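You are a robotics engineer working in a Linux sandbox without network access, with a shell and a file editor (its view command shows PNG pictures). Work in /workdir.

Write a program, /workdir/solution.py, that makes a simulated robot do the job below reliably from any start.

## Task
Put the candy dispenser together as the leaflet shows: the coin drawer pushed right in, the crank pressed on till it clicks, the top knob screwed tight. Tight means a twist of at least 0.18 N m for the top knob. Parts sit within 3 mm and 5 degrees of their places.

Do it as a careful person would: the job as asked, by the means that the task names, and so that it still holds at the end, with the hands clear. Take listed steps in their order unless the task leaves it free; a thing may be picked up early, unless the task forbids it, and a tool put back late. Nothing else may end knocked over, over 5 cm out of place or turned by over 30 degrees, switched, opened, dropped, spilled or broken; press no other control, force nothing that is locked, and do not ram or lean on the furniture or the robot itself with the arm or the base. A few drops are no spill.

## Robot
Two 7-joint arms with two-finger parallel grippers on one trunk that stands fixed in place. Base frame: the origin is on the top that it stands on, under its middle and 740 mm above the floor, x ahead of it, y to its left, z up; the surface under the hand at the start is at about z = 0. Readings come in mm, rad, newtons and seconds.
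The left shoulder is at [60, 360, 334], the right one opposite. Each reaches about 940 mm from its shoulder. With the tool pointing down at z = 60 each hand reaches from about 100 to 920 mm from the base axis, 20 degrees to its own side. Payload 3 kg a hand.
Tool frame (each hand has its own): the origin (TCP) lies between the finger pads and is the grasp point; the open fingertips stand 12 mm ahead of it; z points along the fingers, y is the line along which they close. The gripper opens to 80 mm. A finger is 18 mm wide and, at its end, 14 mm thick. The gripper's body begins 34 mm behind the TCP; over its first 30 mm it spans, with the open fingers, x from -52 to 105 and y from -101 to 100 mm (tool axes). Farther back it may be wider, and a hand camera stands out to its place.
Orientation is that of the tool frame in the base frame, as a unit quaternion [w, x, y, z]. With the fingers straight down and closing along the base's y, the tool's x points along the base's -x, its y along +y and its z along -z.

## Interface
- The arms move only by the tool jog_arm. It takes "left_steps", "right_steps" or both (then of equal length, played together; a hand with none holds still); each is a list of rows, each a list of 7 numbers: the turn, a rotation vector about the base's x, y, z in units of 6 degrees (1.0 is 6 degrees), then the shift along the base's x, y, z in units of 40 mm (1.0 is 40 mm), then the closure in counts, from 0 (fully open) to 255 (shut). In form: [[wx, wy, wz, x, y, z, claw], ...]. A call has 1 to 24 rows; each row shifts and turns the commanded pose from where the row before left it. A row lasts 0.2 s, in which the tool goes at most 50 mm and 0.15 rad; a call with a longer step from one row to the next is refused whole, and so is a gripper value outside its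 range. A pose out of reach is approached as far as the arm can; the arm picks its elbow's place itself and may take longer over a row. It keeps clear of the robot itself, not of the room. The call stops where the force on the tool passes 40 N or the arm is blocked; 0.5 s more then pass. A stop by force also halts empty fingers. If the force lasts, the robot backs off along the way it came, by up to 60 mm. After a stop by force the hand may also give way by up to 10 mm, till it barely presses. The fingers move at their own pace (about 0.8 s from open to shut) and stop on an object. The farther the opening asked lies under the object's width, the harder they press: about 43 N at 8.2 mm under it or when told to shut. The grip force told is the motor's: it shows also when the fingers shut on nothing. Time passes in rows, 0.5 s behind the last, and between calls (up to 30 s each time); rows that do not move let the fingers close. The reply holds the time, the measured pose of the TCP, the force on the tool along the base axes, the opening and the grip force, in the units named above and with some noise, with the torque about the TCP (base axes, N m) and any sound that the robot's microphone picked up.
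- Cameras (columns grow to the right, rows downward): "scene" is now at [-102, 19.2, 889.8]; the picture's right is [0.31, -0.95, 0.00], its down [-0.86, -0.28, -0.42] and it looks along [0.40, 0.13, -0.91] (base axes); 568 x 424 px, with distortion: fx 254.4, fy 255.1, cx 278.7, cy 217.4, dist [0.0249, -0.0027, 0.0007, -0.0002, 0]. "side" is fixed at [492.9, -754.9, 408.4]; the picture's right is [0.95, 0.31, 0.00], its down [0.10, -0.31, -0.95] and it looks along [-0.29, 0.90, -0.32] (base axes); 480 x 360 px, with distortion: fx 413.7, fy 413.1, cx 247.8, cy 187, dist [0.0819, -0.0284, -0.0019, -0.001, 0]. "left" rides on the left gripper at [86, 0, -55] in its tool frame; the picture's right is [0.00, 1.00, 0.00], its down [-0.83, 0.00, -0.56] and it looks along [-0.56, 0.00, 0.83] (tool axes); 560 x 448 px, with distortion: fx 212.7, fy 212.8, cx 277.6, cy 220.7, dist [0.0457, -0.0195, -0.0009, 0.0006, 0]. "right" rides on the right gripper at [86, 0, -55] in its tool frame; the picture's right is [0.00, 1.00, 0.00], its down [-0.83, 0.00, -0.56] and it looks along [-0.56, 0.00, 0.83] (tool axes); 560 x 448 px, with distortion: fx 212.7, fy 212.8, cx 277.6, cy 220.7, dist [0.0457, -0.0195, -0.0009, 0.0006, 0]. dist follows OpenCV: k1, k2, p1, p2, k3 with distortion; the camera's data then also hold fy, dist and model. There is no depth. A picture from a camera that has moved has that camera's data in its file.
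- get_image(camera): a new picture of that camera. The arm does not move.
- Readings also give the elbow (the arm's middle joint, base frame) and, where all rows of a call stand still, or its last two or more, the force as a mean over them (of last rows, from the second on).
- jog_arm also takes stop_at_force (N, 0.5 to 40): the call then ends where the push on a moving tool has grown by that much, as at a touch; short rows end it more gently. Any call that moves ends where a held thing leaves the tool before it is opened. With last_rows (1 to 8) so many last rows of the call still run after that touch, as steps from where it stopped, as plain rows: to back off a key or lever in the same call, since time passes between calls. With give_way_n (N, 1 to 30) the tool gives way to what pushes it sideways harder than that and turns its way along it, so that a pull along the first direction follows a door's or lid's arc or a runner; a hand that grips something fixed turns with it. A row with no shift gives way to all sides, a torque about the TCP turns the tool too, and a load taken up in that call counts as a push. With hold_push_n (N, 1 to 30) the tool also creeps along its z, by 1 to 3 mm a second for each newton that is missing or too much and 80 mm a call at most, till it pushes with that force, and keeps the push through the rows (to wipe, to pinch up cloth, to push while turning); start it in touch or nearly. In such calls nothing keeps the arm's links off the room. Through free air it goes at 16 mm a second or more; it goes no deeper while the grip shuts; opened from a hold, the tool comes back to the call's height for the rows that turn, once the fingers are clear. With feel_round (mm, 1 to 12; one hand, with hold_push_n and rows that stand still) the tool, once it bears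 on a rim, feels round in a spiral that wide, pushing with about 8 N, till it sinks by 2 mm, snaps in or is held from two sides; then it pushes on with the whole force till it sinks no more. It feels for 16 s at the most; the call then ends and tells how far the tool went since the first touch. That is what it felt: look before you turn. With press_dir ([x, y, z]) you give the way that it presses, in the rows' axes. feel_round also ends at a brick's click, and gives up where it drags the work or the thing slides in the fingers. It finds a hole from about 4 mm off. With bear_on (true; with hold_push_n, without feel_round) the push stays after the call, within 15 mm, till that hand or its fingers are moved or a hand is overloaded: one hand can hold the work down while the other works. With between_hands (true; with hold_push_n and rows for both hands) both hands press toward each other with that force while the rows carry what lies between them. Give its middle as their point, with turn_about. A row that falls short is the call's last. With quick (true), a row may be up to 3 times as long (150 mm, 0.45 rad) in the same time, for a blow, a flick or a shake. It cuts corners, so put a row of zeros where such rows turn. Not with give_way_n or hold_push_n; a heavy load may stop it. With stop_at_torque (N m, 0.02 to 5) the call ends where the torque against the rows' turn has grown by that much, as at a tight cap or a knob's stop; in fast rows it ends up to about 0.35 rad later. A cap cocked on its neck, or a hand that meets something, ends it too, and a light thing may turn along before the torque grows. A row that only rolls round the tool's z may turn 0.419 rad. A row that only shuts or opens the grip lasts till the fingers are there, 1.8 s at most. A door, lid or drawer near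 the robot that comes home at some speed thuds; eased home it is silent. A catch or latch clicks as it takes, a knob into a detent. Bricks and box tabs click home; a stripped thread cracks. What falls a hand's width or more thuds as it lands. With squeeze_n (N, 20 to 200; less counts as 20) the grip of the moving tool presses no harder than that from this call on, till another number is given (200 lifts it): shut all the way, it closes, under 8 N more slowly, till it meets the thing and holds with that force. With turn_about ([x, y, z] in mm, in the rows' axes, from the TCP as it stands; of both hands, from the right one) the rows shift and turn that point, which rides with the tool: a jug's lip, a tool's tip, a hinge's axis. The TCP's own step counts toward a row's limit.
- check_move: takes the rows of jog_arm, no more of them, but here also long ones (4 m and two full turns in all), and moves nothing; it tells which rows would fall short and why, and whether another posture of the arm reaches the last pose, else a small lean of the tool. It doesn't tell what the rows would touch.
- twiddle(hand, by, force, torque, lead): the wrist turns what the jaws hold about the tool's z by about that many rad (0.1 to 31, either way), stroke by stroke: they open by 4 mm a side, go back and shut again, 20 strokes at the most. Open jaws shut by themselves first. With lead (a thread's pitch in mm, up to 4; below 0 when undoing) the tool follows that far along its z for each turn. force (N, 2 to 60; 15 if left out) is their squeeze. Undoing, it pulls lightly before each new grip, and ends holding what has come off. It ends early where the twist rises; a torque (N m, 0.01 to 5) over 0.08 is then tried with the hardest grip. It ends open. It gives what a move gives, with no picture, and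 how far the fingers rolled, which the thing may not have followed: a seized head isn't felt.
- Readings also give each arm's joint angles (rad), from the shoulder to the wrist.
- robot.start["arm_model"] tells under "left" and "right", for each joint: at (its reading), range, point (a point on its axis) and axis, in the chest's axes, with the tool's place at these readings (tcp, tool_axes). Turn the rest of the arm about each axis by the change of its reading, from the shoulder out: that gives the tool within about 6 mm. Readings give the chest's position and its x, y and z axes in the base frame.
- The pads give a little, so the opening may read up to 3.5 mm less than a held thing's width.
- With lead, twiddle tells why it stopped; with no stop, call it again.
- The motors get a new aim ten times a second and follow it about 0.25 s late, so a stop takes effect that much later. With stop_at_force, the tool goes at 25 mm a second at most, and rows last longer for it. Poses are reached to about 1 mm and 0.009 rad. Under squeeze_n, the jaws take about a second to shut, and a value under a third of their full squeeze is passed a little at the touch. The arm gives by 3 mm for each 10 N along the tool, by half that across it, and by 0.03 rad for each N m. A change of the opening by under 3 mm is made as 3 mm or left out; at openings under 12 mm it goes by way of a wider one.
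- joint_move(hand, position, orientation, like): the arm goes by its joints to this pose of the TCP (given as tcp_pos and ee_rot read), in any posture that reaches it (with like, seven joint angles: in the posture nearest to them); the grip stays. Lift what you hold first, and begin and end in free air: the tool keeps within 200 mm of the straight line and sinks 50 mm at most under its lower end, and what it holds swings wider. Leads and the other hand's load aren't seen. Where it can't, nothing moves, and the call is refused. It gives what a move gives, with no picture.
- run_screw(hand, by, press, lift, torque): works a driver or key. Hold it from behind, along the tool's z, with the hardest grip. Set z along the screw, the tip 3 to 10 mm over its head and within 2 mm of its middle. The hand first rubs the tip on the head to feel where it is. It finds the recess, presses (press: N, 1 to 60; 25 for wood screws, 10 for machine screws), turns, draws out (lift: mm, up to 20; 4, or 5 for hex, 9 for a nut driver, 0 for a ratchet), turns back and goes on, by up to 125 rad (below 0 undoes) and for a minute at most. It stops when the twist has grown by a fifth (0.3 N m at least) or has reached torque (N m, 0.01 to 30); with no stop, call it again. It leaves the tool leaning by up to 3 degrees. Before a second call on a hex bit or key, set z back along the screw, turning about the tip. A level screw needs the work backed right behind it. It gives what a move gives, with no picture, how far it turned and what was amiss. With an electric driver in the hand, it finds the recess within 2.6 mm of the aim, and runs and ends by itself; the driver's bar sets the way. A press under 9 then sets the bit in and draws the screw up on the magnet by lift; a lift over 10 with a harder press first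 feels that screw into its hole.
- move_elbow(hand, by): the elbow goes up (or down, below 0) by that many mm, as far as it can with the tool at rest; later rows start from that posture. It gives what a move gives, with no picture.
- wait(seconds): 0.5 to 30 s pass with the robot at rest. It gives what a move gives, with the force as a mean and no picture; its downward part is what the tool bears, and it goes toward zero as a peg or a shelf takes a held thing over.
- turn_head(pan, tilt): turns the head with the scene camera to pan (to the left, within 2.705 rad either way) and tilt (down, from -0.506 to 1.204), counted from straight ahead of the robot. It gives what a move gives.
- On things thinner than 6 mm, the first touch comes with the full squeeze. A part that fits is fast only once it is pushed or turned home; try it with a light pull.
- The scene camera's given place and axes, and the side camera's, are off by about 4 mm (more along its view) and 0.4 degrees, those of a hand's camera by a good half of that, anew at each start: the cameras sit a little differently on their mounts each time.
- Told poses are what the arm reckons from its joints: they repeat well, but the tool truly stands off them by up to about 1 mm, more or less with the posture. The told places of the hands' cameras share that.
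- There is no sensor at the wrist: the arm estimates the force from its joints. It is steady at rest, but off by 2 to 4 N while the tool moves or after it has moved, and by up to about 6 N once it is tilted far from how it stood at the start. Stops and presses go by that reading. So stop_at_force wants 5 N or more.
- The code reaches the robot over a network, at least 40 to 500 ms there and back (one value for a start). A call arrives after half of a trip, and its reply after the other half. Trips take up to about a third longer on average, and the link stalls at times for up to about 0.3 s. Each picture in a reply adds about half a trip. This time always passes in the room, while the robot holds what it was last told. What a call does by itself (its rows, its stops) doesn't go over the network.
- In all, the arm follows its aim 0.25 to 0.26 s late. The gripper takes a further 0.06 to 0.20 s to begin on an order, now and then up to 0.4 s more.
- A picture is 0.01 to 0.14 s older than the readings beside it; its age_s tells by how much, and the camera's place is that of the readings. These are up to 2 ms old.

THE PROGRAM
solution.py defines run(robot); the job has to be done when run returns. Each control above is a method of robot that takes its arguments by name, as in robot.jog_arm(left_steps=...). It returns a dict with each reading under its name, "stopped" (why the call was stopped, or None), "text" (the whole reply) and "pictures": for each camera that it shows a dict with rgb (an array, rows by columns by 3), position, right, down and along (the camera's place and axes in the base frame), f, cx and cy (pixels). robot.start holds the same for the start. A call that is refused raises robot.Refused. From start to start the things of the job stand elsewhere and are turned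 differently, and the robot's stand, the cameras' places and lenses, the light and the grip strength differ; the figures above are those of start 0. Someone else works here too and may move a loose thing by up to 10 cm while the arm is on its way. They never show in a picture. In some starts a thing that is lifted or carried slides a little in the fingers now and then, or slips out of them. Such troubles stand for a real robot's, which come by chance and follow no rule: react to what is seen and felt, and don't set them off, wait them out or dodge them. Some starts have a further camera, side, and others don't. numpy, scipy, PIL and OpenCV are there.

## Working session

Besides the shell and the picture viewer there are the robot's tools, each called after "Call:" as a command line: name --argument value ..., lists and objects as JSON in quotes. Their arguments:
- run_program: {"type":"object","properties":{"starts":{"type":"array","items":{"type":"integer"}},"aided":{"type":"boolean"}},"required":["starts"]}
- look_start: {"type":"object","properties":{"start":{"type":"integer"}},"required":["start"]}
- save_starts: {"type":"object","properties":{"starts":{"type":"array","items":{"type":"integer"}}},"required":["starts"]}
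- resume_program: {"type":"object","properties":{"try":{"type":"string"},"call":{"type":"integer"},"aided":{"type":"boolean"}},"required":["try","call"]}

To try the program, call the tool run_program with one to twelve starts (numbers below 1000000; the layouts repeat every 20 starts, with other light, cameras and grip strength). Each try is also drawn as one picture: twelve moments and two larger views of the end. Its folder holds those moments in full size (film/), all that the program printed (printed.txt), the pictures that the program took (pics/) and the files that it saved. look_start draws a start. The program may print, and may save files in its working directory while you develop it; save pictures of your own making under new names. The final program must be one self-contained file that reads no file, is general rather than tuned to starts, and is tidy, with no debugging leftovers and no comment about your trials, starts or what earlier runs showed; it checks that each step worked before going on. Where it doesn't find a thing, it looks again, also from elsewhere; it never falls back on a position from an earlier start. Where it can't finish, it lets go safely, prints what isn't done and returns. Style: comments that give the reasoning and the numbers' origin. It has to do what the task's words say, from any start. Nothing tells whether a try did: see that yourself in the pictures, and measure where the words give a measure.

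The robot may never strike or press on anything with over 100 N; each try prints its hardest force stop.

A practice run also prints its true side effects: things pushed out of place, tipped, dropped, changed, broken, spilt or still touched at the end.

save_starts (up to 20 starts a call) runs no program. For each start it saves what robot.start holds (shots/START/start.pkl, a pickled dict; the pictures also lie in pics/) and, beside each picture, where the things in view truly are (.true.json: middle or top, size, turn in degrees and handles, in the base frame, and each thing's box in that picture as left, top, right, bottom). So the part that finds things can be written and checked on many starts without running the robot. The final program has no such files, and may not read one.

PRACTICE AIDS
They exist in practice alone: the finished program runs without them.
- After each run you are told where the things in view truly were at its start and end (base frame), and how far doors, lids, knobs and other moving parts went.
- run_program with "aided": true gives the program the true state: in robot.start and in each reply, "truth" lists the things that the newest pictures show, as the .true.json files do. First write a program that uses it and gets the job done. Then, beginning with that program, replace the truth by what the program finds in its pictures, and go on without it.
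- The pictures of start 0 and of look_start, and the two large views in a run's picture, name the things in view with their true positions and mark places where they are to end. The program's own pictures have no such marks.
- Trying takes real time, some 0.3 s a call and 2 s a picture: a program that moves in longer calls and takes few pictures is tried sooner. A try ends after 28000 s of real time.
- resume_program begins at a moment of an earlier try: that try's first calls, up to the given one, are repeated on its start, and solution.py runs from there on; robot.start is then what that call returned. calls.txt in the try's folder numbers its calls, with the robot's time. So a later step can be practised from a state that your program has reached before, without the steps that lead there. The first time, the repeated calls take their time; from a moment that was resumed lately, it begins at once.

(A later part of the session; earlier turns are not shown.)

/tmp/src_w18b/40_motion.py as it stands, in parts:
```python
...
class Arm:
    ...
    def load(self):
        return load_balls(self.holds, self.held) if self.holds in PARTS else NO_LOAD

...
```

```bash
cd /workdir && awk '{ if (NR>0) print }' runs/097_start220/full.txt | grep -n "" | sed -n 1,3p | cut -c1-300; grep -n -E " (66[0-9]|67[0-9]|71[0-9]|72[0-9]|73[0-9])\.[0-9] " runs/097_start220/calls.txt | cut -c1-200; cat dev/log.py; sed -n 125,175p src/70_grips.py
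```

```text
1:1.3 v0 jog_arm left 2 rows d=[ 0.  0. 70.] claw 0  | pos [459.3, 330.9, 410.0] F [0.1, -2.9, -2.3] M [0.27, -0.01, 0.14] gap 80.0 | 
2:2.3 v0 jog_arm right 2 rows d=[ 0.  0. 70.] claw 0  | pos [659.5, -161.5, 423.8] F [-0.1, -0.1, 0.6] M [0.16, -0.12, 0.28] gap 80.0 | 
3:5.0 v0 joint_move right   | pos [419.9, -470.7, 351.5] F [0.8, -1.0, 0.8] M [0.22, -0.07, 0.31] gap 80.0 | 
321:321 661.6 s jog_arm
322:322 661.7 s get_image
323:323 663.4 s jog_arm
324:324 666.8 s jog_arm
325:325 666.9 s get_image
326:326 668.5 s jog_arm
327:327 670.7 s jog_arm
328:328 671.9 s jog_arm
329:329 674.1 s jog_arm
330:330 674.2 s get_image
331:331 676.2 s jog_arm
354:354 713.2 s jog_arm
355:355 713.3 s get_image
356:356 715.0 s jog_arm
357:357 717.1 s jog_arm
358:358 718.3 s jog_arm
359:359 723.7 s jog_arm
360:360 725.7 s jog_arm
361:361 727.1 s jog_arm
362:362 728.3 s jog_arm
363:363 729.6 s jog_arm
364:364 730.6 s jog_arm
365:365 731.6 s jog_arm
366:366 733.6 s jog_arm
367:367 733.7 s get_image
368:368 735.1 s jog_arm


import pickle,time
np.set_printoptions(precision=1,suppress=True,linewidth=200)
NAMES={'candy dispenser base':'base','coin drawer':'drawer','dispenser crank':'crank','dispensing wheel':'wheel','guard plate':'guard','globe gasket':'gasket','dispenser globe':'globe','top ring':'ring','dispenser dome':'dome','top knob':'knob','leaflet':'leaflet'}
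MID=dict(base=[3,0,134],drawer=[-14,0,11],crank=[14,0,0],wheel=[0,0,11],guard=[0,0,9],gasket=[0,0,4.7],globe=[0,0,52.5],ring=[0,0,5.5],dome=[0,0,14],knob=[0,0,13],leaflet=[0,0,133])
_S=dict(T={},n=0,rig=None,t0=time.process_time(),stamp={})
def log(*a,at=None,dump=None):
    g=_S['rig']
    if dump is not None:
        _S['d']=_S.get('d',0)+1; a=a+('[d%02d]'%_S['d'],)
        pickle.dump(dict(reply={k:v for k,v in g.reply.items() if k not in('pictures',)},start={k:v for k,v in g.robot.start.items() if k!='pictures'},places=g.places,built=g.built,missing=g.missing,table=g.table,setbacks=g.setbacks,
          arms=[{k:getattr(m,k) for k in('holds','held','width','came_from','way_back','barred','mount','claw')} for m in g.arms],plan=(dump.arm.name,dump.way,dump.path) if dump!=1 else None),open('d%02d.pkl'%_S['d'],'wb'))
    s=' '.join('%.2f'%x if isinstance(x,(float,np.floating)) else str(x) for x in a)
    if at and at[1] is not None and at[0] in _S['T']:
        n,F=at; t=_S['T'][n]; d=np.array(t['centre'])-carry(F,MID[n])
        s+=' | true-est %s'%d
        if n in('base','drawer','crank','wheel','guard'): s+=' yaw %.0f'%(wrap(t['yaw']*DEG-(90*DEG if n in('base','drawer','crank') else 0)-bearing(F[:3,1])+90*DEG,(120 if n in('wheel','guard') else 180 if n=='crank' else 360)*DEG)/DEG)
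        if _S['stamp'][n]!=_S['n']: s+=' (old)'
    s='%4.0f/%3.0f v%d '%(g.reply.get('clock',0) if g else 0,time.process_time()-_S['t0'],_S['n'])+s
    open('log.txt','a').write(s+'\n')
    if a[0] in ('SETBACK','END','AFTER','TRUTH'): print(s[:150],flush=True)
def _take(r):
    for t in r.get('truth',[]): _S['T'][NAMES[t['name']]]=t; _S['stamp'][NAMES[t['name']]]=_S['n']
_init=Rig.__init__
def _i(s,robot): _init(s,robot); _S['rig']=s; _take(robot.start)
Rig.__init__=_i
def _picture(s,cam):
    r=s.robot.get_image(camera=cam); _S['n']+=1; _take(r); return r['pictures'][cam]
Rig.picture=_picture
_call=Rig.call
def _c(s,name,**k):
    try: _call(s,name,**k)
    finally:
        with open('full.txt','a') as f:
            h=k.get('hand') or ('left' if 'left_steps' in k else 'right'); r=s.reply
            rows=k.get(h+'_steps'); o={a:b for a,b in k.items() if not a.endswith('_steps') and a not in('like','orientation','position','hand')}
            f.write('%.1f v%d %s %s %s %s | pos %s F %s M %s gap %s | %s\n'%(r.get('clock',0),_S['n'],name,h,'' if rows is None else '%d rows d=%s claw %.0f'%(len(rows),np.sum(rows,0)[3:6]*40,rows[-1][6]),o or '',r.get(h+'_tcp_pos'),r.get(h+'_wrist_force'),r.get(h+'_moment'),r.get(h+'_finger_gap'),r.get('stopped') or ''))
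        if s.reply.get('truth'): _take(s.reply)
        for l in s.reply['text'].split('\n'):
            if l.startswith('heard') or 'felt' in l or ('stopped' in l and 'as much as was asked' not in l and 'twist' not in l): log('   >',l[:200])
Rig.call=_c
_look=Arm.look
def _l(s):
    v=_look(s); g=s.rig
    pickle.dump(dict(arm=s.name,rgb=v.rgb,f=v.focal[0],fy=v.focal[1],cx=v.centre[0],cy=v.centre[1],dist=v.dist,camera=v.camera,tool=v.tool,gap=v.gap,holds=s.holds,held=s.held,places=dict(g.places),built=list(g.built),T={k:t for k,t in _S['T'].items() if _S['stamp'][k]==_S['n']},other=s.other.balls(),table=g.table),open('v%03d.pkl'%_S['n'],'wb'))
    return v
Arm.look=_l
_cf=Arm.can_follow
def _can(s,goals):
    rb=s.rig.robot; poses=[s.tool,*goals]
    rows=[s.row(e[:3,3]-b[:3,3],turn_vector(e[:3,:3]@b[:3,:3].T)) for b,e in zip(poses,poses[1:])]
    t=rb.check_move(**{f"{s.name}_steps":rows})['text']; ok="would fall short" not in t
    if not ok: log('   > check',s.name,goals[-1][:3,3],'head %.0f lean %.0f'%(bearing(goals[-1][:3,0])/DEG,math.asin(goals[-1][2,0])/DEG),s.joints,t.replace('\n',' ')[:330])
    return ok
Arm.can_follow=_can
        by_foot = [Grip(UPSIDE_DOWN @ over((38.3, 0.0), -6.0, side * 90 * DEG, lean * DEG),
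                        26.0, 5.0, 6.0 + abs(lean) / 40.0) for side in (-1, 1) for lean in leans]
        return by_foot + round_grips(name, leans) * (tilt_of(frame) < NECK_OUT_OF_REACH)
    return round_grips(name, leans)


def resting(frame):
    """The same height and tilt, but at the origin, with the y axis (which is level) along y."""
    return pose(frame[2, 3] * UP, spin(math.pi / 2 - bearing(frame[:3, 1])) @ frame[:3, :3])


# How high over its seat a part is let go: where the rod would reach the hand, or a finger the base.
LET_GO = {"wheel": 72.0, "guard": 56.0, "gasket": 2.5, "globe": 0.0, "ring": 3.0, "dome": 0.0, "knob": 0.0}


def route(name):
    """The part's poses in the base's frame, from where it waits while the base is measured to where it is let go."""
    seat = PARTS[name].seat
    if name == "drawer":   # it passes the crank's pin by 8 mm; the hand's back would meet the base on the last 22 mm
        return [shifted(seat, [76.0, 0.0, 35.0]), shifted(seat, [76.0, 0.0, -seat[2, 3]]),
                shifted(seat, 60.0 * AHEAD), shifted(seat, 22.0 * AHEAD)]
    if name == "crank":
        return [shifted(seat, 50.0 * AHEAD), shifted(seat, 16.0 * AHEAD), seat]
    return [shifted(seat, (ROD_TOP + 20.0 - seat[2, 3]) * UP), shifted(seat, LET_GO[name] * UP)]


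def pick_ways(name, frame, held):
    """Straight down to a grip or, for a leaning hand, also along its fingers, under what overhangs."""
    tool, load = frame @ inverse(held), load_balls(name, held)
    hover, back = shifted(tool, HOVER * UP), tool @ pose(-170.0 * UP)
    straight = [overhead(hover, load), overhead(hover, load), hover, tool]
    slanting = [overhead(back, load), back, tool @ pose(-HOVER * UP), tool]
    # On any other way, a finger would hook the globe by its opening, or catch a flat part by its edge.
    if is_askew(name, frame) and (name == "globe" or name in TURNED_OVER and tool[2, 2] > -0.85):
        return [slanting]
    # Between the robot's mast and its shoulders there is little room overhead, so the hand may also come in low.
    before = shifted(hover, [240.0 - hover[0, 3], 0.0, 40.0])
    from_ahead = [overhead(before, load), before, hover, tool]
    return [straight] + [slanting] * bool(tool[2, 2] > -0.95) + [from_ahead] * bool(hover[0, 3] < 130.0)


def lookouts(tool, base):
    """Two poses beside `tool` from which the camera sees the rod past the load, from ways 90 degrees apart."""
    camera = tool @ MOUNT
    ahead = level(bearing(camera[:3, 2]))
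    shift = (base[:3, 3] - camera[:3, 3]) * [1.0, 1.0, 0.0] - 50.0 * ahead
    return [shifted(tool, shift + side * 52.0 * np.cross(UP, ahead)) for side in (-1, 1)]


def rod_tools(base, leans):
    """Tool poses on the rod. At this height its end stays 12 mm short of the hand's body."""
```

```bash
cd /workdir && cat src/40_motion.py
```

```text
# ---------------------------------------------------------------------------
# Planning and making moves
# ---------------------------------------------------------------------------

SAFE_HEIGHT = 320.0   # nothing on the table, the finished dispenser included, is higher than 290 mm

# mm a row of 0.2 s. A touch at 10 mm/s jolts with up to 40 N, so nothing is met faster.
FAST, BRISK, SLOW, CREEP = 42.0, 24.0, 8.0, 1.5
NO_LOAD = np.zeros((0, 4))


def sample_ways(ways):
    """Poses along ways that have equally many corners: an array of ways by poses."""
    corners = np.array(ways)
    samples = [corners[:, 0]]
    for start, end in zip(corners.swapaxes(0, 1), corners.swapaxes(0, 1)[1:]):
        shift, swing = (end - start)[:, :3, 3], turn_vector(end[:, :3, :3] @ start[:, :3, :3].swapaxes(1, 2))
        count = math.ceil(max(np.linalg.norm(shift, axis=1).max() / 45.0,
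                              np.linalg.norm(swing, axis=1).max() / 0.3, 0.1))
        for share in np.arange(1, count + 1) / count:
            samples.append(start.copy())
            samples[-1][:, :3, 3] += share * shift
            samples[-1][:, :3, :3] = turn(share * swing) @ start[:, :3, :3]
    return np.stack(samples, 1)


def place_balls(tools, balls):
    return tools[..., None, :3, 3] + balls[:, :3] @ np.swapaxes(tools[..., :3, :3], -1, -2)


def load_balls(name, frame):
    """The balls that cover a part at that pose."""
    balls = PARTS[name].balls
    return np.column_stack([carry(frame, balls[:, :3]), balls[:, 3]])


def overhead(tool, load=NO_LOAD):
    """The pose straight above at which the hand and its load clear everything on the table."""
    balls = np.concatenate([hand_balls(80.0), load])
    lowest = (carry(tool, balls[:, :3])[:, 2] - balls[:, 3]).min()
    return shifted(tool, max(SAFE_HEIGHT - lowest, 0.0) * UP)


class Plan:
    """A way for an arm, with the postures and the opening along it. `index` tells which of the ways offered it is."""

    def __init__(self, arm, index, way, path, gap, cost):
        self.arm, self.index, self.way, self.path, self.gap, self.cost = arm, index, way, path, gap, cost
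        self.grip = self.twin = self.goal = None   # what the way is for; set by whoever offered it


class Arm:
    def __init__(self, rig, name):
        self.rig, self.name = rig, name
        self.chain = Chain(rig.reply, name)
        self.parkings = self.find_parkings()
        self.mount = MOUNT
        self.set_gap(self.gap)
        self.holds, self.held = None, None   # the name of what it holds, and that thing's pose in the tool frame
        self.width, self.came_from = 0.0, None   # the opening with which that was taken, and where it lay
        self.way_back = []                   # poses that lead back to free air, should a step fail
        self.barred = []                     # postures that the robot would not go to in the present step

    def reading(self, key):
        return np.array(self.rig.reply[f"{self.name}_{key}"], float)

    @property
    def tool(self):
        return pose(self.reading("tcp_pos"), Rotation.from_quat(np.roll(self.reading("ee_rot"), -1)).as_matrix())

    @property
    def joints(self):
        return self.reading("joint angles")

    @property
    def gap(self):
        return float(self.reading("finger_gap"))

    @property
    def force(self):
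        return self.reading("wrist_force")

    @property
    def load(self):
        return load_balls(self.holds, self.held) if self.holds in PARTS else NO_LOAD

    @property
    def aloft(self):
        return apart(self.tool, overhead(self.tool, self.load))[0] < 25.0

    @property
    def other(self):
        return next(arm for arm in self.rig.arms if arm is not self)

    def balls(self, joints=None):
        """The centres and radii of the balls that cover the arm, its hand and its load, in one posture or many."""
        joints = self.joints if joints is None else joints
        hand = np.concatenate([hand_balls(self.gap), self.load])
        centres = np.concatenate([self.chain.balls(joints), place_balls(self.chain.frames(joints)[0], hand)], 1)
        return centres.reshape(-1, 3), np.tile(np.concatenate([Chain.SIZES, hand[:, 3]]), len(centres))

    def room_from(self, postures, centres, radii):
        """For each of the postures, how far it is from these balls."""
        own, sizes = self.balls(postures)
        return ball_gap(own.reshape(len(postures), -1, 3), sizes[:len(sizes) // len(postures)], centres, radii)

    # The margins below allow for the coarse balls and for things being known to about 5 mm.

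    def hand_room(self, tools, gap, load, blocks):
        """How much room the hand has at these poses."""
        hand = np.concatenate([hand_balls(gap), load])
        centres = place_balls(tools, hand)
        margin = np.full(len(hand), 7.0)
        margin[:6] = margin[len(hand) - len(load):] = 3.0
        leeway = min(max(self.rig.setbacks - 2, 0), 5)   # a part that fell against something leaves less
        body = slice(6, len(hand) - len(load))
        over_table = (centres[..., body, 2] - hand[body, 3]).min(-1)
        return np.min([room_left(centres, hand[:, 3] + margin - leeway, blocks), 10.0 * over_table,
                       room_left(centres, hand[:, 3] + 3.0, self.rig.fixed)], 0)

    def berth(self, tools, gap):
        """How far the hand stays out of what the robot shuns. It gives the fingertips 5 mm more."""
        hand = hand_balls(gap)[:-3]
        return ball_gap(place_balls(tools, hand), hand[:, 3] + 5.0 * (np.arange(len(hand)) < 2), *self.rig.shunned)

    def link_room(self, joints, gap, load, blocks, other):
        """How much room the links have in these postures, and the hand against the links of both arms."""
        links, sizes = self.chain.balls(joints), Chain.SIZES
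        hand = np.concatenate([hand_balls(gap), load])
        centres = place_balls(self.chain.frames(joints)[0], hand)
        moving, wrist = slice(Chain.SHOULDER.stop, None), Chain.WRIST
        return np.min([
            room_left(links[:, moving], sizes[moving] + 12.0, blocks),
            room_left(links[:, 6:], sizes[6:] + 5.0, self.rig.fixed),
            (links[..., 2] - sizes).min(1) - 15.0,
            ball_gap(centres, hand[:, 3], links[:, Chain.UPPER], sizes[Chain.UPPER]) - 8.0,
            ball_gap(links[:, wrist], sizes[wrist], links[:, Chain.SHOULDER], sizes[Chain.SHOULDER]) - 5.0,
            ball_gap(np.concatenate([links, centres], 1), np.concatenate([sizes, hand[:, 3]]), *other) - 15.0], 0)

    def plans(self, ways, gap, load, blocks, other, tall=(), here=False):
        """Those of the ways that the arm can follow, the best first; with `here`, from its present posture.

        The whole arm keeps off `blocks` and the balls `other`; only the hand may come close to `tall`.
        """
        if not len(ways):
            return []
        poses = sample_ways(ways)
        hand_room, berth = self.hand_room(poses, gap, load, blocks).min(1), self.berth(poses, gap).min(1)
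        blocks = blocks + list(tall)
        open_ways = np.flatnonzero((hand_room >= 0) & (berth > -2.0))
        if not len(open_ways):
            return []
        seeds = [self.joints[None] if here else np.vstack([self.joints, self.chain.seeds(poses[k, -1, :3, 3])])
                 for k in open_ways]
        index = np.repeat(open_ways, [len(group) for group in seeds])
        joints = np.concatenate(seeds)
        # The posture is chosen where the way is deepest, and followed back to the beginning.
        order = list(range(poses.shape[1]))
        if not here:
            deepest = int(np.argmin(poses[open_ways[0], :, 2, 3]))
            joints = self.chain.solve(poses[index, deepest], joints, 24, ease=0.15)[0]
            for step in order[deepest::-1]:
                joints = self.chain.solve(poses[index, step], joints, 2)[0]
        path, room = np.zeros((len(index), 0, 7)), hand_room[index]
        slack, freedom = np.full(len(index), 9.0), np.full(len(index), 9.0)
        for step in order:
            joints, error, free = self.chain.solve(poses[index, step], joints, 2)
            slack = np.minimum(slack, np.minimum(joints - self.chain.low, self.chain.high - joints).min(1))
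            freedom = np.minimum(freedom, free)
            room = np.minimum(room, self.link_room(joints, gap, load, blocks, other))
            keep = (error < 0.01) & (slack > 0.06) & (freedom > 0.07) & (room >= 0)
            path = np.concatenate([path, joints[:, None]], 1)
            index, path, joints, slack, freedom, room = (
                item[keep] for item in (index, path, joints, slack, freedom, room))
            if not len(index):
                return []
        cost = (2.0 * np.maximum(1 - room / 30.0, 0) ** 2 + 3.0 * np.maximum(1 - slack / 0.45, 0) ** 2
                + 3.0 * np.maximum(1 - freedom / 0.25, 0) ** 2 + 0.08 * np.linalg.norm(path[:, 0] - self.joints, axis=1)
                + np.maximum(10.0 - berth[index], 0.0) ** 2 / 20.0)
        found = []
        for k in np.argsort(cost):
            known = any(plan.index == index[k] and np.abs(plan.path[0] - path[k, 0]).max() < 0.6 for plan in found)
            if not known and not self.is_barred(path[k]):
                found.append(Plan(self, int(index[k]), ways[index[k]], path[k], gap, float(cost[k])))
        return found

    def is_barred(self, path):
        return any(np.abs(path[-1] - joints).max() < 0.25 for joints in self.barred)

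    def row(self, shift=(0.0, 0.0, 0.0), swing=(0.0, 0.0, 0.0)):
        return [*(np.array(swing) / (6 * DEG)).tolist(), *(np.array(shift) / 40.0).tolist(), self.claw]

    def rows(self, start, end, pace):
        shift, swing = end[:3, 3] - start[:3, 3], turn_vector(end[:3, :3] @ start[:3, :3].T)
        count = max(1, math.ceil(max(np.linalg.norm(shift) / pace,
                                     np.linalg.norm(swing) / min(0.14, max(pace / 250.0, 0.02)))))
        return [self.row(shift / count, swing / count)] * count

    def jog(self, rows, **options):
        """Play the rows; tells why they were stopped, or None."""
        for first in range(0, len(rows), 24):
            self.rig.call("jog_arm", **{f"{self.name}_steps": rows[first:first + 24]}, **options)
            if self.rig.reply["stopped"]:
                break
        return self.rig.reply["stopped"]

    def follow(self, *goals, pace=FAST, rest=0, gently=0.0):
        """Go through the poses on straight lines, slowly for the first `gently` mm.

        `rest` rows at the end let the arm come to rest.
        """
        rows, start = [], self.tool
        if gently:
            start = between(start, goals[0], min(gently / max(apart(start, goals[0])[0], 1.0), 1.0))
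            rows = self.rows(self.tool, start, SLOW)
        for goal in goals:
            rows += self.rows(start, goal, pace) + [self.row()]   # a still row keeps the corner from being cut
            start = goal
        stopped = self.jog(rows[:-1] + [self.row()] * rest)
        distance, angle = apart(self.tool, start)
        if stopped or distance > 12.0 or angle > 0.1:
            raise Trouble(f"the {self.name} hand did not get where it was sent")

    def advance(self, goal, **options):
        """Go on to a pose, and remember the way back."""
        if apart(self.tool, goal)[0] > 5.0:
            self.way_back.insert(0, self.tool)
            self.follow(goal, **options)

    def settle(self, goal, pace=SLOW):
        """Go to a pose as exactly as the joints' friction allows."""
        self.follow(goal, pace=pace, rest=2)
        owed = np.zeros(3)   # the corrections that the hand has not followed
        for _ in range(3):
            if np.all(np.less(apart(self.tool, goal), (0.6, 0.006))):
                break
            self.follow(goal, pace=pace, rest=2)
            owed += (goal - self.tool)[:3, 3]
            if np.linalg.norm(owed) > 1.8:   # it bears on something, and would jump once that is gone
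                self.jog([self.row(-owed)])
                break

    def feel(self, shift, force, pace):
        """Creep by `shift` till something is met; tells whether it was."""
        return bool(self.jog(self.rows(pose(), pose(shift), pace) + [self.row()], stop_at_force=force))

    def creep(self, goal, force=6.0, pace=CREEP):
        """Creep to a pose; gives how far short of it something was met, or 0.

        The force reading wavers by 4 N, so a touch counts only once it comes twice at the same place.
        """
        short = math.inf
        for _ in range(5):
            if not self.feel(goal[:3, 3] - self.tool[:3, 3], force, pace):
                return 0.0
            before, short = short, apart(self.tool, goal)[0]
            if before - short < 1.0:
                break
        return short

    def set_gap(self, gap):
        """The opening to take on during the next move."""
        self.claw = float(np.clip(255.0 * (1 - gap / 80.0), 0.0, 255.0))

    def grip(self, gap):
        self.set_gap(gap)
        self.jog([self.row()])

    def seize(self, name, width):
        """Shut the jaws on a thing of that width; tells whether they did. The pads give by up to 3.5 mm."""
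        self.grip(0.0)
        if max(width - 5.0, 0.4) < self.gap < width + 3.0:
            self.holds, self.width = name, self.gap
        return self.holds == name

    def relax(self, way):
        """Ease a push that way. The arm is springy, and would jump ahead as the jaws open."""
        self.jog([self.row()] * 4, hold_push_n=4.0, press_dir=way.tolist())

    def release(self):
        self.holds = None
        self.grip(self.gap + 18.0)

    def postures(self, goals):
        """The postures that the arm will pass when it follows these poses."""
        path = [self.joints[None]]
        for goal in sample_ways([[self.tool, *goals]])[0]:
            path.append(self.chain.solve(goal, path[-1], 2)[0])
        return np.concatenate(path)

    def back_off(self):
        """Go back the way that the hand came, and up till it clears everything."""
        way = self.way_back + [overhead((self.way_back or [self.tool])[-1], self.load)]
        if max(apart(self.tool, stop)[0] for stop in way) > 5.0:
            self.rig.make_room(self, self.postures(way))
            legs = list(zip([self.tool, *way], way))
            try:
                self.follow(*way, gently=24.0)
            finally:   # should it stop on the way, what lies behind it is not gone again
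                detours = [sum(apart(self.tool, end)[0] for end in leg) - apart(*leg)[0] for leg in legs]
                self.way_back = way[np.argmin(detours):]
        self.way_back = []

    def can_follow(self, goals):
        """Whether the robot itself expects to get along these poses."""
        poses = [self.tool, *goals]
        rows = [self.row(end[:3, 3] - start[:3, 3], turn_vector(end[:3, :3] @ start[:3, :3].T))
                for start, end in zip(poses, poses[1:])]
        return "would fall short" not in self.rig.robot.check_move(**{f"{self.name}_steps": rows})["text"]

    def free_room(self, joints):
        """How much room the whole arm has in these postures."""
        tools, blocks = self.chain.frames(joints)[0], self.rig.blocks()
        return np.min([self.hand_room(tools, self.gap, self.load, blocks), self.berth(tools, self.gap) + 12.0,
                       self.link_room(joints, self.gap, self.load, blocks, self.other.balls())], 0)

    def routes(self, goal, count=120, spread=0.7):
        """Postures to pass on the way to `goal` such that the arm keeps well clear of everything, the best first."""
        start = self.joints
        random = np.random.default_rng(0).normal(size=(count, 7)) * np.linspace(0.0, spread, count)[:, None]
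        vias = np.clip((start + goal) / 2 + random, self.chain.low + 0.2, self.chain.high - 0.2)
        share = np.linspace(0.0, 1.0, 14)[:, None]
        paths = np.concatenate([start + share * (vias[:, None] - start),
                                goal + share[::-1] * (vias[:, None] - goal)], 1)
        room = self.free_room(paths.reshape(-1, 7)).reshape(len(vias), -1)
        tools = self.chain.frames(paths.reshape(-1, 7))[0][:, :3, 3].reshape(len(vias), -1, 3)
        # Near its ends the way needs no more room than they have themselves.
        wanted = np.minimum(np.minimum(room[0, 0] + 150 * np.abs(paths - start).max(2),
                                       room[0, -1] + 150 * np.abs(paths - goal).max(2)) - 3.0, 22.0)
        ends = tools[0, [0, -1]]
        within = ((tools > np.minimum(ends.min(0), [150, -650, 330]) - 40)
                  & (tools < np.maximum(ends.max(0), [700, 650, 750]) + 40))   # the hand stays over the table
        length = np.linalg.norm(vias - start, axis=1) + np.linalg.norm(vias - goal, axis=1)
        good = np.flatnonzero((room >= wanted).all(1) & within.all((1, 2)))
        return [vias[k] if k else None for k in good[np.argsort(length[good])]]

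    def swing(self, goal):
        """Go straight in the joints.

        joint_move allows only so much of an arc, and finds some postures only from near by.
        """
        tools = self.chain.frames(self.joints + np.linspace(0.0, 1.0, 11)[:, None] * (goal - self.joints))[0]
        places = tools[:, :3, 3]
        chord = places[0] + np.linspace(0.0, 1.0, 11)[:, None] * (places[-1] - places[0])
        halve = np.linalg.norm(places - chord, axis=1).max() > 150.0 or places[:, 2].min() < chord[:, 2].min() - 35.0
        try:
            if not halve:
                self.rig.call("joint_move", hand=self.name, position=places[-1].tolist(), like=goal.tolist(),
                              orientation=np.roll(Rotation.from_matrix(tools[-1, :3, :3]).as_quat(), 1).tolist())
        except self.rig.robot.Refused:
            halve = np.abs(self.joints - goal).max() > 0.25
            if not halve:
                raise
        if halve:
            self.swing((self.joints + goal) / 2)
            self.swing(goal)
        elif self.rig.reply["stopped"] or np.abs(self.joints - goal).max() > 0.5:
            raise Trouble(f"the {self.name} arm did not get where it was sent")

    def travel(self, goal):
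        """Go to a posture through free air; tells whether that was possible."""
        for attempt in range(4):
            if np.abs(self.joints - goal).max() < 0.02:
                return True
            routes = self.routes(goal) or self.routes(goal, 900, 1.1)
            if len(routes) <= attempt:
                return False
            try:
                if routes[attempt] is not None:
                    self.swing(routes[attempt])
                self.swing(goal)
                return True
            except self.rig.robot.Refused:
                log("refused", self.name, self.joints, routes[attempt], goal, str(__import__("sys").exc_info()[1])[:200])  #DBG
                continue   # the robot's own check is stricter in places: take another route
        return False

    def find_parkings(self):
        """Postures that hold the hand high beside the work, with the shoulder turned every way."""
        side = np.sign(self.chain.points[0, 1])
        goal = tool_pose([290.0, side * 640.0, 470.0], -side * 130 * DEG)
        turns = np.linspace(-2.4, 2.4, 13)
        seeds = np.array([[first, -0.5 * math.cos(first + 0.9), -0.9 - first, 2.3, 0.0, 1.3, 0.0] for first in turns])
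        joints, error, _ = self.chain.solve(goal, np.clip(seeds, self.chain.low, self.chain.high), 30)
        slack = np.minimum(joints - self.chain.low, self.chain.high - joints).min(1)
        return joints[(error < 0.01) & (slack > 0.2)]

    def look(self):
        view = View(self.rig.picture(self.name), self.tool @ self.mount, self.tool, self.gap)
        return view.past(np.vstack([np.column_stack(self.other.balls()), np.column_stack(self.balls())[Chain.UPPER]]))

    def past_load(self, view):
        """The view with what the hand holds counted as being in the way."""
        return view.past(load_balls(self.holds, view.tool @ self.held)) if self.holds in PARTS else view
```

```bash
cd /workdir && awk '$1>660 && $1<740' runs/097_start220/full.txt | cut -c1-230; python3 - <<'E'
import pickle,numpy as np
for n in (52,53,54,59,60,66,71,78):
    d=pickle.load(open('runs/097_start220/v%03d.pkl'%n,'rb'))
    print(n,{k:(v['centre'],v.get('tilt')) for k,v in d['T'].items() if k in('base','guard','gasket','globe','ring','dome','knob')}, np.round(d['tool'][:3,:3],2).T.tolist())
print(d['T']['gasket'])
E
```

```text
661.6 v51 jog_arm left 7 rows d=[-50.8 -90.5  -0.1] claw 255  | pos [400.1, -51.0, 304.6] F [0.5, 0.5, 0.9] M [-0.25, 0.02, 0.27] gap 7.0 | 
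663.4 v52 jog_arm left 3 rows d=[-52.5  40.   -1.2] claw 255  | pos [347.5, -10.8, 302.2] F [0.4, -1.3, -1.0] M [0.0, 0.11, 0.03] gap 7.0 | 
666.8 v52 jog_arm left 14 rows d=[   0.1   -0.2 -142.3] claw 255  | pos [348.2, -10.9, 160.1] F [-0.8, 0.3, 1.3] M [-0.06, 0.04, 0.24] gap 7.0 | 
668.5 v53 jog_arm left 4 rows d=[ -0.8  -0.5 -10.1] claw 255  | pos [347.2, -11.3, 150.0] F [-0.5, 0.9, 2.2] M [-0.15, -0.06, 0.4] gap 7.0 | 
670.7 v53 jog_arm left 8 rows d=[  0.2  -0.1 -10. ] claw 255 {'stop_at_force': 6.0} | pos [347.2, -12.4, 140.3] F [0.9, 0.0, 3.0] M [-0.04, 0.02, 0.27] gap 7.0 | 
671.9 v53 jog_arm left 1 rows d=[0. 0. 0.] claw 175  | pos [347.2, -12.2, 140.1] F [1.0, -0.3, 1.8] M [-0.01, -0.02, 0.24] gap 25.0 | 
674.1 v53 jog_arm left 8 rows d=[ 0.  -0.2 65.2] claw 175  | pos [346.7, -12.1, 205.3] F [-1.9, 0.1, -0.2] M [-0.1, -0.01, 0.01] gap 25.0 | 
676.2 v54 jog_arm left 6 rows d=[  0.    0.  126.5] claw 175  | pos [347.3, -12.2, 332.7] F [-0.9, -0.8, -1.0] M [-0.02, 0.21, 0.18] gap 25.0 | 
681.9 v54 joint_move left   | pos [435.0, 306.3, 445.8] F [-1.2, -3.5, -0.1] M [0.07, 0.02, 0.15] gap 25.0 | 
683.3 v54 jog_arm left 1 rows d=[0. 0. 0.] claw 0  | pos [435.1, 306.3, 445.8] F [-1.1, -3.5, -0.1] M [0.06, 0.02, 0.15] gap 80.0 | 
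684.6 v54 jog_arm left 3 rows d=[-0.1 -0.3 -0.2] claw 0  | pos [435.1, 306.3, 445.8] F [-1.2, -3.3, -0.3] M [0.05, 0.02, 0.14] gap 80.0 | 
687.2 v55 jog_arm left 9 rows d=[  -0.1   -0.3 -269.1] claw 0  | pos [434.3, 305.5, 176.9] F [-0.1, -1.4, -1.0] M [-0.07, 0.22, 0.23] gap 80.0 | 
689.1 v56 jog_arm left 5 rows d=[  4.7   0.2 -39.2] claw 0  | pos [439.4, 305.7, 137.1] F [0.0, -3.0, -0.8] M [0.08, 0.11, 0.07] gap 80.0 | 
692.1 v56 jog_arm left 12 rows d=[ -0.4  -0.  -25.4] claw 0 {'stop_at_force': 8.0} | pos [439.6, 305.6, 112.3] F [0.8, -2.7, -0.2] M [0.04, 0.17, 0.05] gap 80.0 | 
693.3 v56 jog_arm left 3 rows d=[-0.6  0.1 -0.6] claw 0  | pos [439.4, 306.1, 111.4] F [0.8, -1.5, -0.7] M [-0.1, 0.15, 0.08] gap 80.0 | 
694.5 v56 jog_arm left 3 rows d=[-0.4 -0.4  0.3] claw 0  | pos [438.6, 305.7, 111.2] F [0.9, -1.1, -0.8] M [-0.13, 0.14, 0.1] gap 80.0 | 
695.6 v56 jog_arm left 3 rows d=[ 0.4 -0.   0.5] claw 0  | pos [439.4, 305.8, 112.2] F [0.9, -0.5, -0.4] M [-0.21, 0.18, 0.02] gap 80.0 | 
696.8 v56 jog_arm left 3 rows d=[-0.4 -0.1 -0.5] claw 0  | pos [438.4, 305.8, 112.0] F [1.1, -0.8, -0.6] M [-0.15, 0.21, 0.04] gap 80.0 | 
698.5 v56 jog_arm left 1 rows d=[0. 0. 0.] claw 255  | pos [438.4, 305.0, 112.3] F [0.5, -1.9, -0.4] M [-0.06, 0.13, 0.05] gap 66.6 | 
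702.3 v56 jog_arm left 16 rows d=[ -3.3   1.3 333.6] claw 255  | pos [435.7, 306.1, 445.7] F [0.4, -2.3, -1.6] M [0.02, 0.2, 0.04] gap 66.6 | 
704.5 v56 joint_move left   | pos [429.7, 33.7, 446.2] F [0.0, -2.0, -3.3] M [0.0, 0.15, 0.1] gap 66.6 | 
706.0 v56 jog_arm left 4 rows d=[ -0.5   0.6 -46.2] claw 255  | pos [428.4, 35.0, 400.3] F [0.1, -3.3, -2.4] M [0.11, 0.08, 0.14] gap 66.6 | 
708.1 v57 jog_arm left 7 rows d=[-89.7  50.5  -0.3] claw 255  | pos [338.8, 85.2, 399.3] F [0.8, -1.7, -2.3] M [-0.02, 0.27, 0.18] gap 66.6 | 
709.8 v58 jog_arm left 3 rows d=[ 28.8 -57.5   1.2] claw 255  | pos [368.0, 28.0, 400.2] F [-0.6, -2.4, -2.1] M [0.01, 0.17, 0.07] gap 66.6 | 
713.2 v58 jog_arm left 14 rows d=[  -0.4   -0.3 -141.2] claw 255  | pos [367.9, 28.3, 258.8] F [0.3, -1.6, -3.1] M [0.03, 0.11, 0.24] gap 66.6 | 
715.0 v59 jog_arm left 4 rows d=[-0.8 -2.  -9.8] claw 255  | pos [366.9, 26.0, 249.0] F [1.3, -2.0, -2.4] M [0.16, 0.32, 0.14] gap 66.6 | 
717.1 v59 jog_arm left 8 rows d=[  0.2   0.3 -10. ] claw 255 {'stop_at_force': 6.0} | pos [367.6, 26.2, 240.6] F [0.4, -4.1, -1.4] M [0.25, 0.13, 0.09] gap 66.6 | stopped in row 7 (left hand): the force on the tool changed by as m
718.3 v59 jog_arm left 3 rows d=[-0.5  0.1 -1.6] claw 255 {'stop_at_force': 6.0} | pos [367.2, 26.1, 240.8] F [0.9, -2.8, 1.2] M [0.23, 0.13, 0.12] gap 66.6 | 
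723.7 v59 jog_arm left 24 rows d=[ 1.8 -0.9  0.2] claw 255  | pos [368.2, 25.4, 240.8] F [-0.4, 0.3, 2.5] M [0.06, 0.39, 0.1] gap 66.6 | 
725.7 v59 jog_arm left 7 rows d=[-1.7  1.7  0. ] claw 255  | pos [366.9, 26.4, 240.4] F [0.3, -2.0, 3.7] M [0.14, 0.09, 0.2] gap 66.6 | 
727.1 v59 jog_arm left 4 rows d=[0.4 0.5 1.6] claw 255  | pos [367.2, 26.7, 241.0] F [0.0, -3.1, -0.8] M [0.21, 0.09, 0.18] gap 66.6 | 
728.3 v59 jog_arm left 3 rows d=[0.1 0.2 1. ] claw 255  | pos [367.5, 27.2, 242.1] F [-0.4, -3.0, -1.4] M [0.17, 0.02, 0.16] gap 66.6 | 
729.6 v59 jog_arm left 4 rows d=[-0.2 -0.3 -3.1] claw 255 {'stop_at_force': 6.0} | pos [367.6, 27.3, 240.4] F [-0.2, -2.2, 0.5] M [0.12, 0.05, 0.14] gap 66.6 | stopped in row 4 (left hand): the force on the tool changed by as much
730.6 v59 jog_arm left 2 rows d=[-0.3 -0.4 -1.4] claw 255 {'stop_at_force': 6.0} | pos [367.7, 27.5, 240.2] F [-0.3, -1.3, 2.7] M [0.1, 0.04, 0.14] gap 66.6 | 
731.6 v59 jog_arm left 1 rows d=[0. 0. 0.] claw 0  | pos [366.8, 26.8, 238.9] F [1.3, -2.8, 0.8] M [0.22, 0.19, 0.15] gap 79.7 | 
733.6 v59 jog_arm left 7 rows d=[ 0.9  0.7 66.3] claw 0  | pos [367.8, 27.4, 305.5] F [1.1, -2.0, -1.1] M [-0.01, 0.17, 0.06] gap 79.7 | 
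735.1 v60 jog_arm left 4 rows d=[ 0.  0. 27.] claw 0  | pos [367.6, 27.4, 332.9] F [0.1, -1.2, -2.7] M [0.03, 0.12, 0.07] gap 79.7 | 
52 {'base': ([366.0, 27.0, 134.0], 0), 'guard': ([368.0, 28.0, 131.0], 0), 'gasket': ([420.0, -11.0, 295.0], 1), 'globe': ([439.0, 307.0, 53.0], 0), 'ring': ([371.0, -134.0, 6.0], 0), 'dome': ([386.0, 570.0, 14.0], 0), 'knob': ([69.0, -169.0, 13.0], 0)} [[-0.6, 0.33, 0.73], [0.49, 0.87, 0.01], [-0.63, 0.36, -0.68]]
53 {'base': ([366.0, 27.0, 134.0], 0), 'guard': ([368.0, 28.0, 131.0], 0), 'gasket': ([368.0, 28.0, 150.0], 0), 'globe': ([439.0, 307.0, 53.0], 0), 'ring': ([371.0, -134.0, 6.0], 0), 'dome': ([386.0, 570.0, 14.0], 0), 'knob': ([69.0, -169.0, 13.0], 0)} [[-0.59, 0.34, 0.73], [0.5, 0.87, -0.01], [-0.63, 0.36, -0.69]]
54 {'base': ([366.0, 27.0, 134.0], 0), 'guard': ([368.0, 28.0, 131.0], 0), 'gasket': ([367.0, 27.0, 129.0], 2), 'globe': ([439.0, 307.0, 53.0], 0), 'ring': ([371.0, -134.0, 6.0], 0), 'dome': ([386.0, 570.0, 14.0], 0), 'knob': ([69.0, -169.0, 13.0], 0)} [[-0.59, 0.35, 0.73], [0.5, 0.87, -0.01], [-0.63, 0.36, -0.69]]
59 {'base': ([366.0, 27.0, 134.0], 0), 'guard': ([368.0, 28.0, 131.0], 0), 'gasket': ([367.0, 27.0, 129.0], 2), 'globe': ([368.0, 28.0, 199.0], 0), 'ring': ([371.0, -134.0, 6.0], 0), 'dome': ([386.0, 570.0, 14.0], 0), 'knob': ([69.0, -169.0, 13.0], 0)} [[-0.49, -0.87, -0.01], [-0.87, 0.49, 0.01], [-0.0, 0.01, -1.0]]
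60 {'base': ([366.0, 27.0, 134.0], 0), 'guard': ([368.0, 28.0, 131.0], 0), 'gasket': ([367.0, 27.0, 129.0], 2), 'globe': ([368.0, 28.0, 180.0], 2), 'ring': ([371.0, -134.0, 6.0], 0), 'dome': ([386.0, 570.0, 14.0], 0), 'knob': ([69.0, -169.0, 13.0], 0)} [[-0.49, -0.87, -0.01], [-0.87, 0.49, 0.01], [-0.0, 0.01, -1.0]]
66 {'base': ([366.0, 27.0, 134.0], 0), 'guard': ([368.0, 28.0, 131.0], 0), 'gasket': ([367.0, 26.0, 129.0], 2), 'globe': ([368.0, 28.0, 180.0], 2), 'ring': ([369.0, 30.0, 231.0], 2), 'dome': ([386.0, 570.0, 14.0], 0), 'knob': ([69.0, -169.0, 13.0], 0)} [[-0.49, -0.87, 0.01], [-0.87, 0.49, -0.01], [0.0, -0.01, -1.0]]
71 {'base': ([366.0, 27.0, 134.0], 0), 'guard': ([368.0, 28.0, 131.0], 0), 'gasket': ([367.0, 26.0, 129.0], 2), 'globe': ([368.0, 28.0, 180.0], 2), 'ring': ([368.0, 29.0, 231.0], 2), 'dome': ([368.0, 29.0, 247.0], 2), 'knob': ([69.0, -169.0, 13.0], 0)} [[-0.71, 0.7, 0.0], [0.7, 0.71, 0.0], [0.0, 0.0, -1.0]]
78 {'base': ([366.0, 27.0, 134.0], 0), 'guard': ([368.0, 28.0, 131.0], 0), 'gasket': ([367.0, 26.0, 129.0], 2), 'globe': ([368.0, 28.0, 180.0], 2), 'ring': ([368.0, 29.0, 231.0], 2), 'dome': ([368.0, 29.0, 247.0], 2), 'knob': ([368.0, 29.0, 274.0], 0)} [[0.66, 0.75, 0.02], [0.75, -0.66, -0.01], [0.01, 0.02, -1.0]]
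{'name': 'globe gasket', 'centre': [367.0, 26.0, 129.0], 'size': [96.0, 96.0, 10.0], 'yaw': 173.0, 'tilt': 2, 'foot_top_z': [121.0, 137.0]}
```

```bash
cd /workdir && for d in 097_start205 090_start206 090_start208 097_start221 097_start222 097_start217; do t=$(grep " peck " runs/$d/log.txt | head -1 | cut -d/ -f1); echo "== $d"; grep -E " peck | down " runs/$d/log.txt | grep -A1 peck; awk -v t=$t '$1>t-4 && $1<t+16' runs/$d/full.txt | cut -c1-175 | sed 's/jog_arm//; s/claw 255//; s/{.stop_at_force.: 6.0}/SF/'; done; cat dev/mkres.py dev/res.py dev/mkmulti.py dev/resm.py
```

```text
== 097_start205
 615/190 v50 peck [0. 0. 0.] 0.00 | true-est [-0.7 -1.   0.1]
 626/190 v50 down 0.00 | true-est [-0.1 -0.4  1. ]
== 090_start206
 620/111 v50 peck [0. 0. 0.] 0.00 | true-est [ 0.2 -0.3  0.5]
 630/112 v50 down 0.00 | true-est [3.  0.5 2.7]
== 090_start208
1043/288 v79 peck [0. 0. 0.] 2.16 | true-est [-0.1 -0.2 -0.1]
1053/288 v79 down 0.00 | true-est [-0.7  1.3  0.3]
1039.4 v79  left 8 rows d=[ -0.3   0.3 -10.4]  SF | pos [336.8, 156.0, 245.7] F [2.2, 1.3, -0.1] M [-0.14, 0.23, 0.0] gap 67.3 | stopped in 
1041.3 v79  left 6 rows d=[-0.9  0.3 -7.4]  SF | pos [335.0, 156.3, 240.5] F [0.8, 1.2, 0.2] M [-0.19, 0.06, 0.0] gap 67.3 | stopped in row 
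1042.6 v79  left 3 rows d=[ 0.9 -0.  -2.2]  SF | pos [335.3, 156.6, 240.4] F [0.0, 0.4, -0.7] M [-0.07, 0.03, -0.04] gap 67.3 | stopped in r
1048.1 v79  left 24 rows d=[ 2.6 -1.3 -0.1]   | pos [337.6, 155.3, 240.4] F [-0.4, 1.4, -1.8] M [-0.03, 0.1, 0.0] gap 67.3 | 
1050.3 v79  left 8 rows d=[-1.7  1.7  0. ]   | pos [337.1, 156.4, 239.9] F [0.9, 1.0, -2.0] M [-0.14, -0.02, 0.1] gap 67.3 | 
1051.8 v79  left 4 rows d=[-0.9  0.6  1.4]   | pos [335.9, 157.3, 241.7] F [0.7, 0.4, -1.8] M [-0.06, 0.01, 0.13] gap 67.3 | 
1053.2 v79  left 4 rows d=[ 0.3 -0.3 -3.4]  SF | pos [335.9, 157.1, 238.0] F [0.7, 1.2, -2.1] M [-0.12, 0.03, 0.12] gap 67.3 | 
1054.3 v79  left 1 rows d=[0. 0. 0.] claw 0  | pos [335.9, 157.1, 238.0] F [0.8, 1.1, -1.2] M [-0.08, 0.01, 0.15] gap 80.0 | 
1056.3 v79  left 7 rows d=[ 0.  0. 65.] claw 0  | pos [335.3, 157.4, 303.5] F [1.3, 0.5, -1.3] M [-0.16, 0.14, -0.03] gap 80.0 | 
1058.1 v80  left 4 rows d=[ 0.   0.  28.9] claw 0  | pos [335.4, 156.7, 331.7] F [0.3, 0.5, -1.7] M [-0.17, 0.0, -0.02] gap 80.0 | 
== 097_start221
 656/138 v51 peck [0. 0. 0.] 0.00 | true-est [ 1.4 -0.6  1.3]
 668/138 v51 down 0.00 | true-est [ 0.6 -0.8  0.8]
== 097_start222
 573/160 v48 peck [0. 0. 0.] 0.00 | true-est [-0.3  1.   0.9]
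 585/160 v48 down 0.00 | true-est [-0.4  1.   0.6]
== 097_start217
 802/256 v58 peck [0. 0. 0.] 5.98 | true-est [ 0.3  1.2 -1. ]
 809/256 v58 peck [2. 0. 0.] 6.08 | true-est [-0.1  0.8 -1.1]
 818/256 v58 peck [-2.  0.  0.] 5.90 | true-est [-0.6  0.7 -0.9]
 825/256 v58 peck [1.  1.7 0. ] 0.00 | true-est [-0.4  0.5 -1. ]
 836/256 v58 down 0.00 | true-est [-0.5  1.  -0.8]
# usage: mkres.py RUN VIEW [until] [pushed] [prep code]   -> writes dev/state.py
import sys,pickle,glob,numpy as np
run,view=sys.argv[1],int(sys.argv[2]); until=sys.argv[3] if len(sys.argv)>3 else None
pushed=len(sys.argv)>4 and sys.argv[4]=='1'; prep=sys.argv[5] if len(sys.argv)>5 else 'pass'
d=pickle.load(open('/workdir/runs/%s/v%03d.pkl'%(run,view),'rb')); mounts={}
for f in sorted(glob.glob('/workdir/runs/%s/v*.pkl'%run)):
    e=pickle.load(open(f,'rb'))
    n=e.get('arm') or ('right' if e['other'][0][0][1]>0 else 'left')
    mounts[n]=(np.linalg.inv(e['tool'])@e['camera']).tolist()
st=dict(table=d['table'].tolist(),places={k:v.tolist() for k,v in d['places'].items()},built=d['built'],mounts=mounts,held=None if d['held'] is None else d['held'].tolist(),holds=d['holds'])
open('/workdir/dev/state.py','w').write('\nSTATE=%r\nUNTIL=%r\nPUSHED=%r\ndef PREP(rig):\n    %s\n'%(st,until,pushed,prep))
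print(d['built'],list(d['places']),d['holds'],list(mounts))

# resume helper: rebuild the rig's knowledge from a saved view, and go on with the steps from there
def restore(robot,run_dir,view,mounts=None):
    rig=Rig(robot); d=STATE
    rig.table=np.array(d['table'],np.float32); rig.places={k:np.array(v) for k,v in d['places'].items()}; rig.built=list(d['built'])
    for a in rig.arms: a.mount=np.array(d['mounts'][a.name])
    return rig
def run(robot):
    rig=restore(robot,None,None)
    PREP(rig)
    steps=[("placing the base", place_base)] if 'drawer' not in rig.built else []
    for name, part in PARTS.items():
        new=name not in rig.built
        if new: steps.append((f"putting on the {part.title}", lambda rig, name=name: put_on(rig, name)))
        if name == "drawer" and not PUSHED: steps.append(("pushing the drawer home", push_drawer))
        if name in DISCS and new: steps.append((f"lining up the {part.title}", lambda rig, name=name: line_up(rig, name)))
        if name==UNTIL!='knob': break
    else: steps.append(("tightening the knob", tighten_knob))
    def guard(s):
        def f(rig):
            if rig.missing and not rig.setbacks: raise Trouble('resumed')
            return s(rig)
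        return f
    for t,s in steps:
        log('STEP',t); persist(rig,guard(s))
    log('END')
# usage: mkmulti.py PART run...  -> dev/state.py with the states right after PART was lifted; prints the calls to resume from
import sys,pickle,glob,re,numpy as np
part=sys.argv[1]; S={}
for run in sys.argv[2:]:
    mounts={}; st=None
    for f in sorted(glob.glob('/workdir/runs/%s/v*.pkl'%run)):
        e=pickle.load(open(f,'rb')); n=e.get('arm') or ('right' if e['other'][0][0][1]>0 else 'left')
        mounts[n]=(np.linalg.inv(e['tool'])@e['camera']).tolist()
        if st is None and e['holds']==part and np.hypot(*(e['tool'][:2,3]-e['places']['base'][:2,3]))<150:
            st=dict(table=e['table'].tolist(),places={k:v.tolist() for k,v in e['places'].items()},built=e['built'],held=e['held'].tolist(),arm=n,holds=part); v=int(f[-7:-4])
    st['mounts']=mounts
    L=[l.split() for l in open('/workdir/runs/%s/full.txt'%run)]
    k=next(i for i,l in enumerate(L) if l[1]=='v%d'%(v-1) and l[2]=='joint_move')
    t=float(L[k-1][0]); C=[l.split() for l in open('/workdir/runs/%s/calls.txt'%run)]
    c=min((c for c in C if c[3]!='get_image'),key=lambda c:abs(float(c[1])-t)); S[t]=st; print(run,c,t)
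open('/workdir/dev/state.py','w').write('\nSTATES=%r\n'%S)

def restore(robot):
    rig=Rig(robot); d=STATES[min(STATES,key=lambda t:abs(t-robot.start['clock']))]
    rig.table=np.array(d['table'],np.float32); rig.places={k:np.array(v) for k,v in d['places'].items()}; rig.built=list(d['built'])
    for a in rig.arms:
        a.mount=np.array(d['mounts'].get(a.name,MOUNT))
        if a.name==d['arm']: a.holds,a.held,a.width,a.came_from=d['holds'],np.array(d['held']),a.gap,pose([400,300,0.]); a.set_gap(0.)
    return rig,next(a for a in rig.arms if a.holds)
def tell(rig,what,hand=None):
    rig.picture(hand or next((a.name for a in rig.arms if a.holds),'scene'))
    log('TRUTH',what,*['%s %s t%s'%(n,[int(x) for x in _S['T'][n]['centre']],_S['T'][n].get('tilt')) for n in('guard','gasket','globe','ring') if n in _S['T'] and _S['T'][n]['centre'][2]>100])awk: fatal: cannot open file `$1>t-4 && $1<t+16' for reading: No such file or directory
awk: fatal: cannot open file `$1>t-4 && $1<t+16' for reading: No such file or directory
awk: fatal: cannot open file `$1>t-4 && $1<t+16' for reading: No such file or directory
awk: fatal: cannot open file `$1>t-4 && $1<t+16' for reading: No such file or directory
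awk: fatal: cannot open file `$1>t-4 && $1<t+16' for reading: No such file or directory
```

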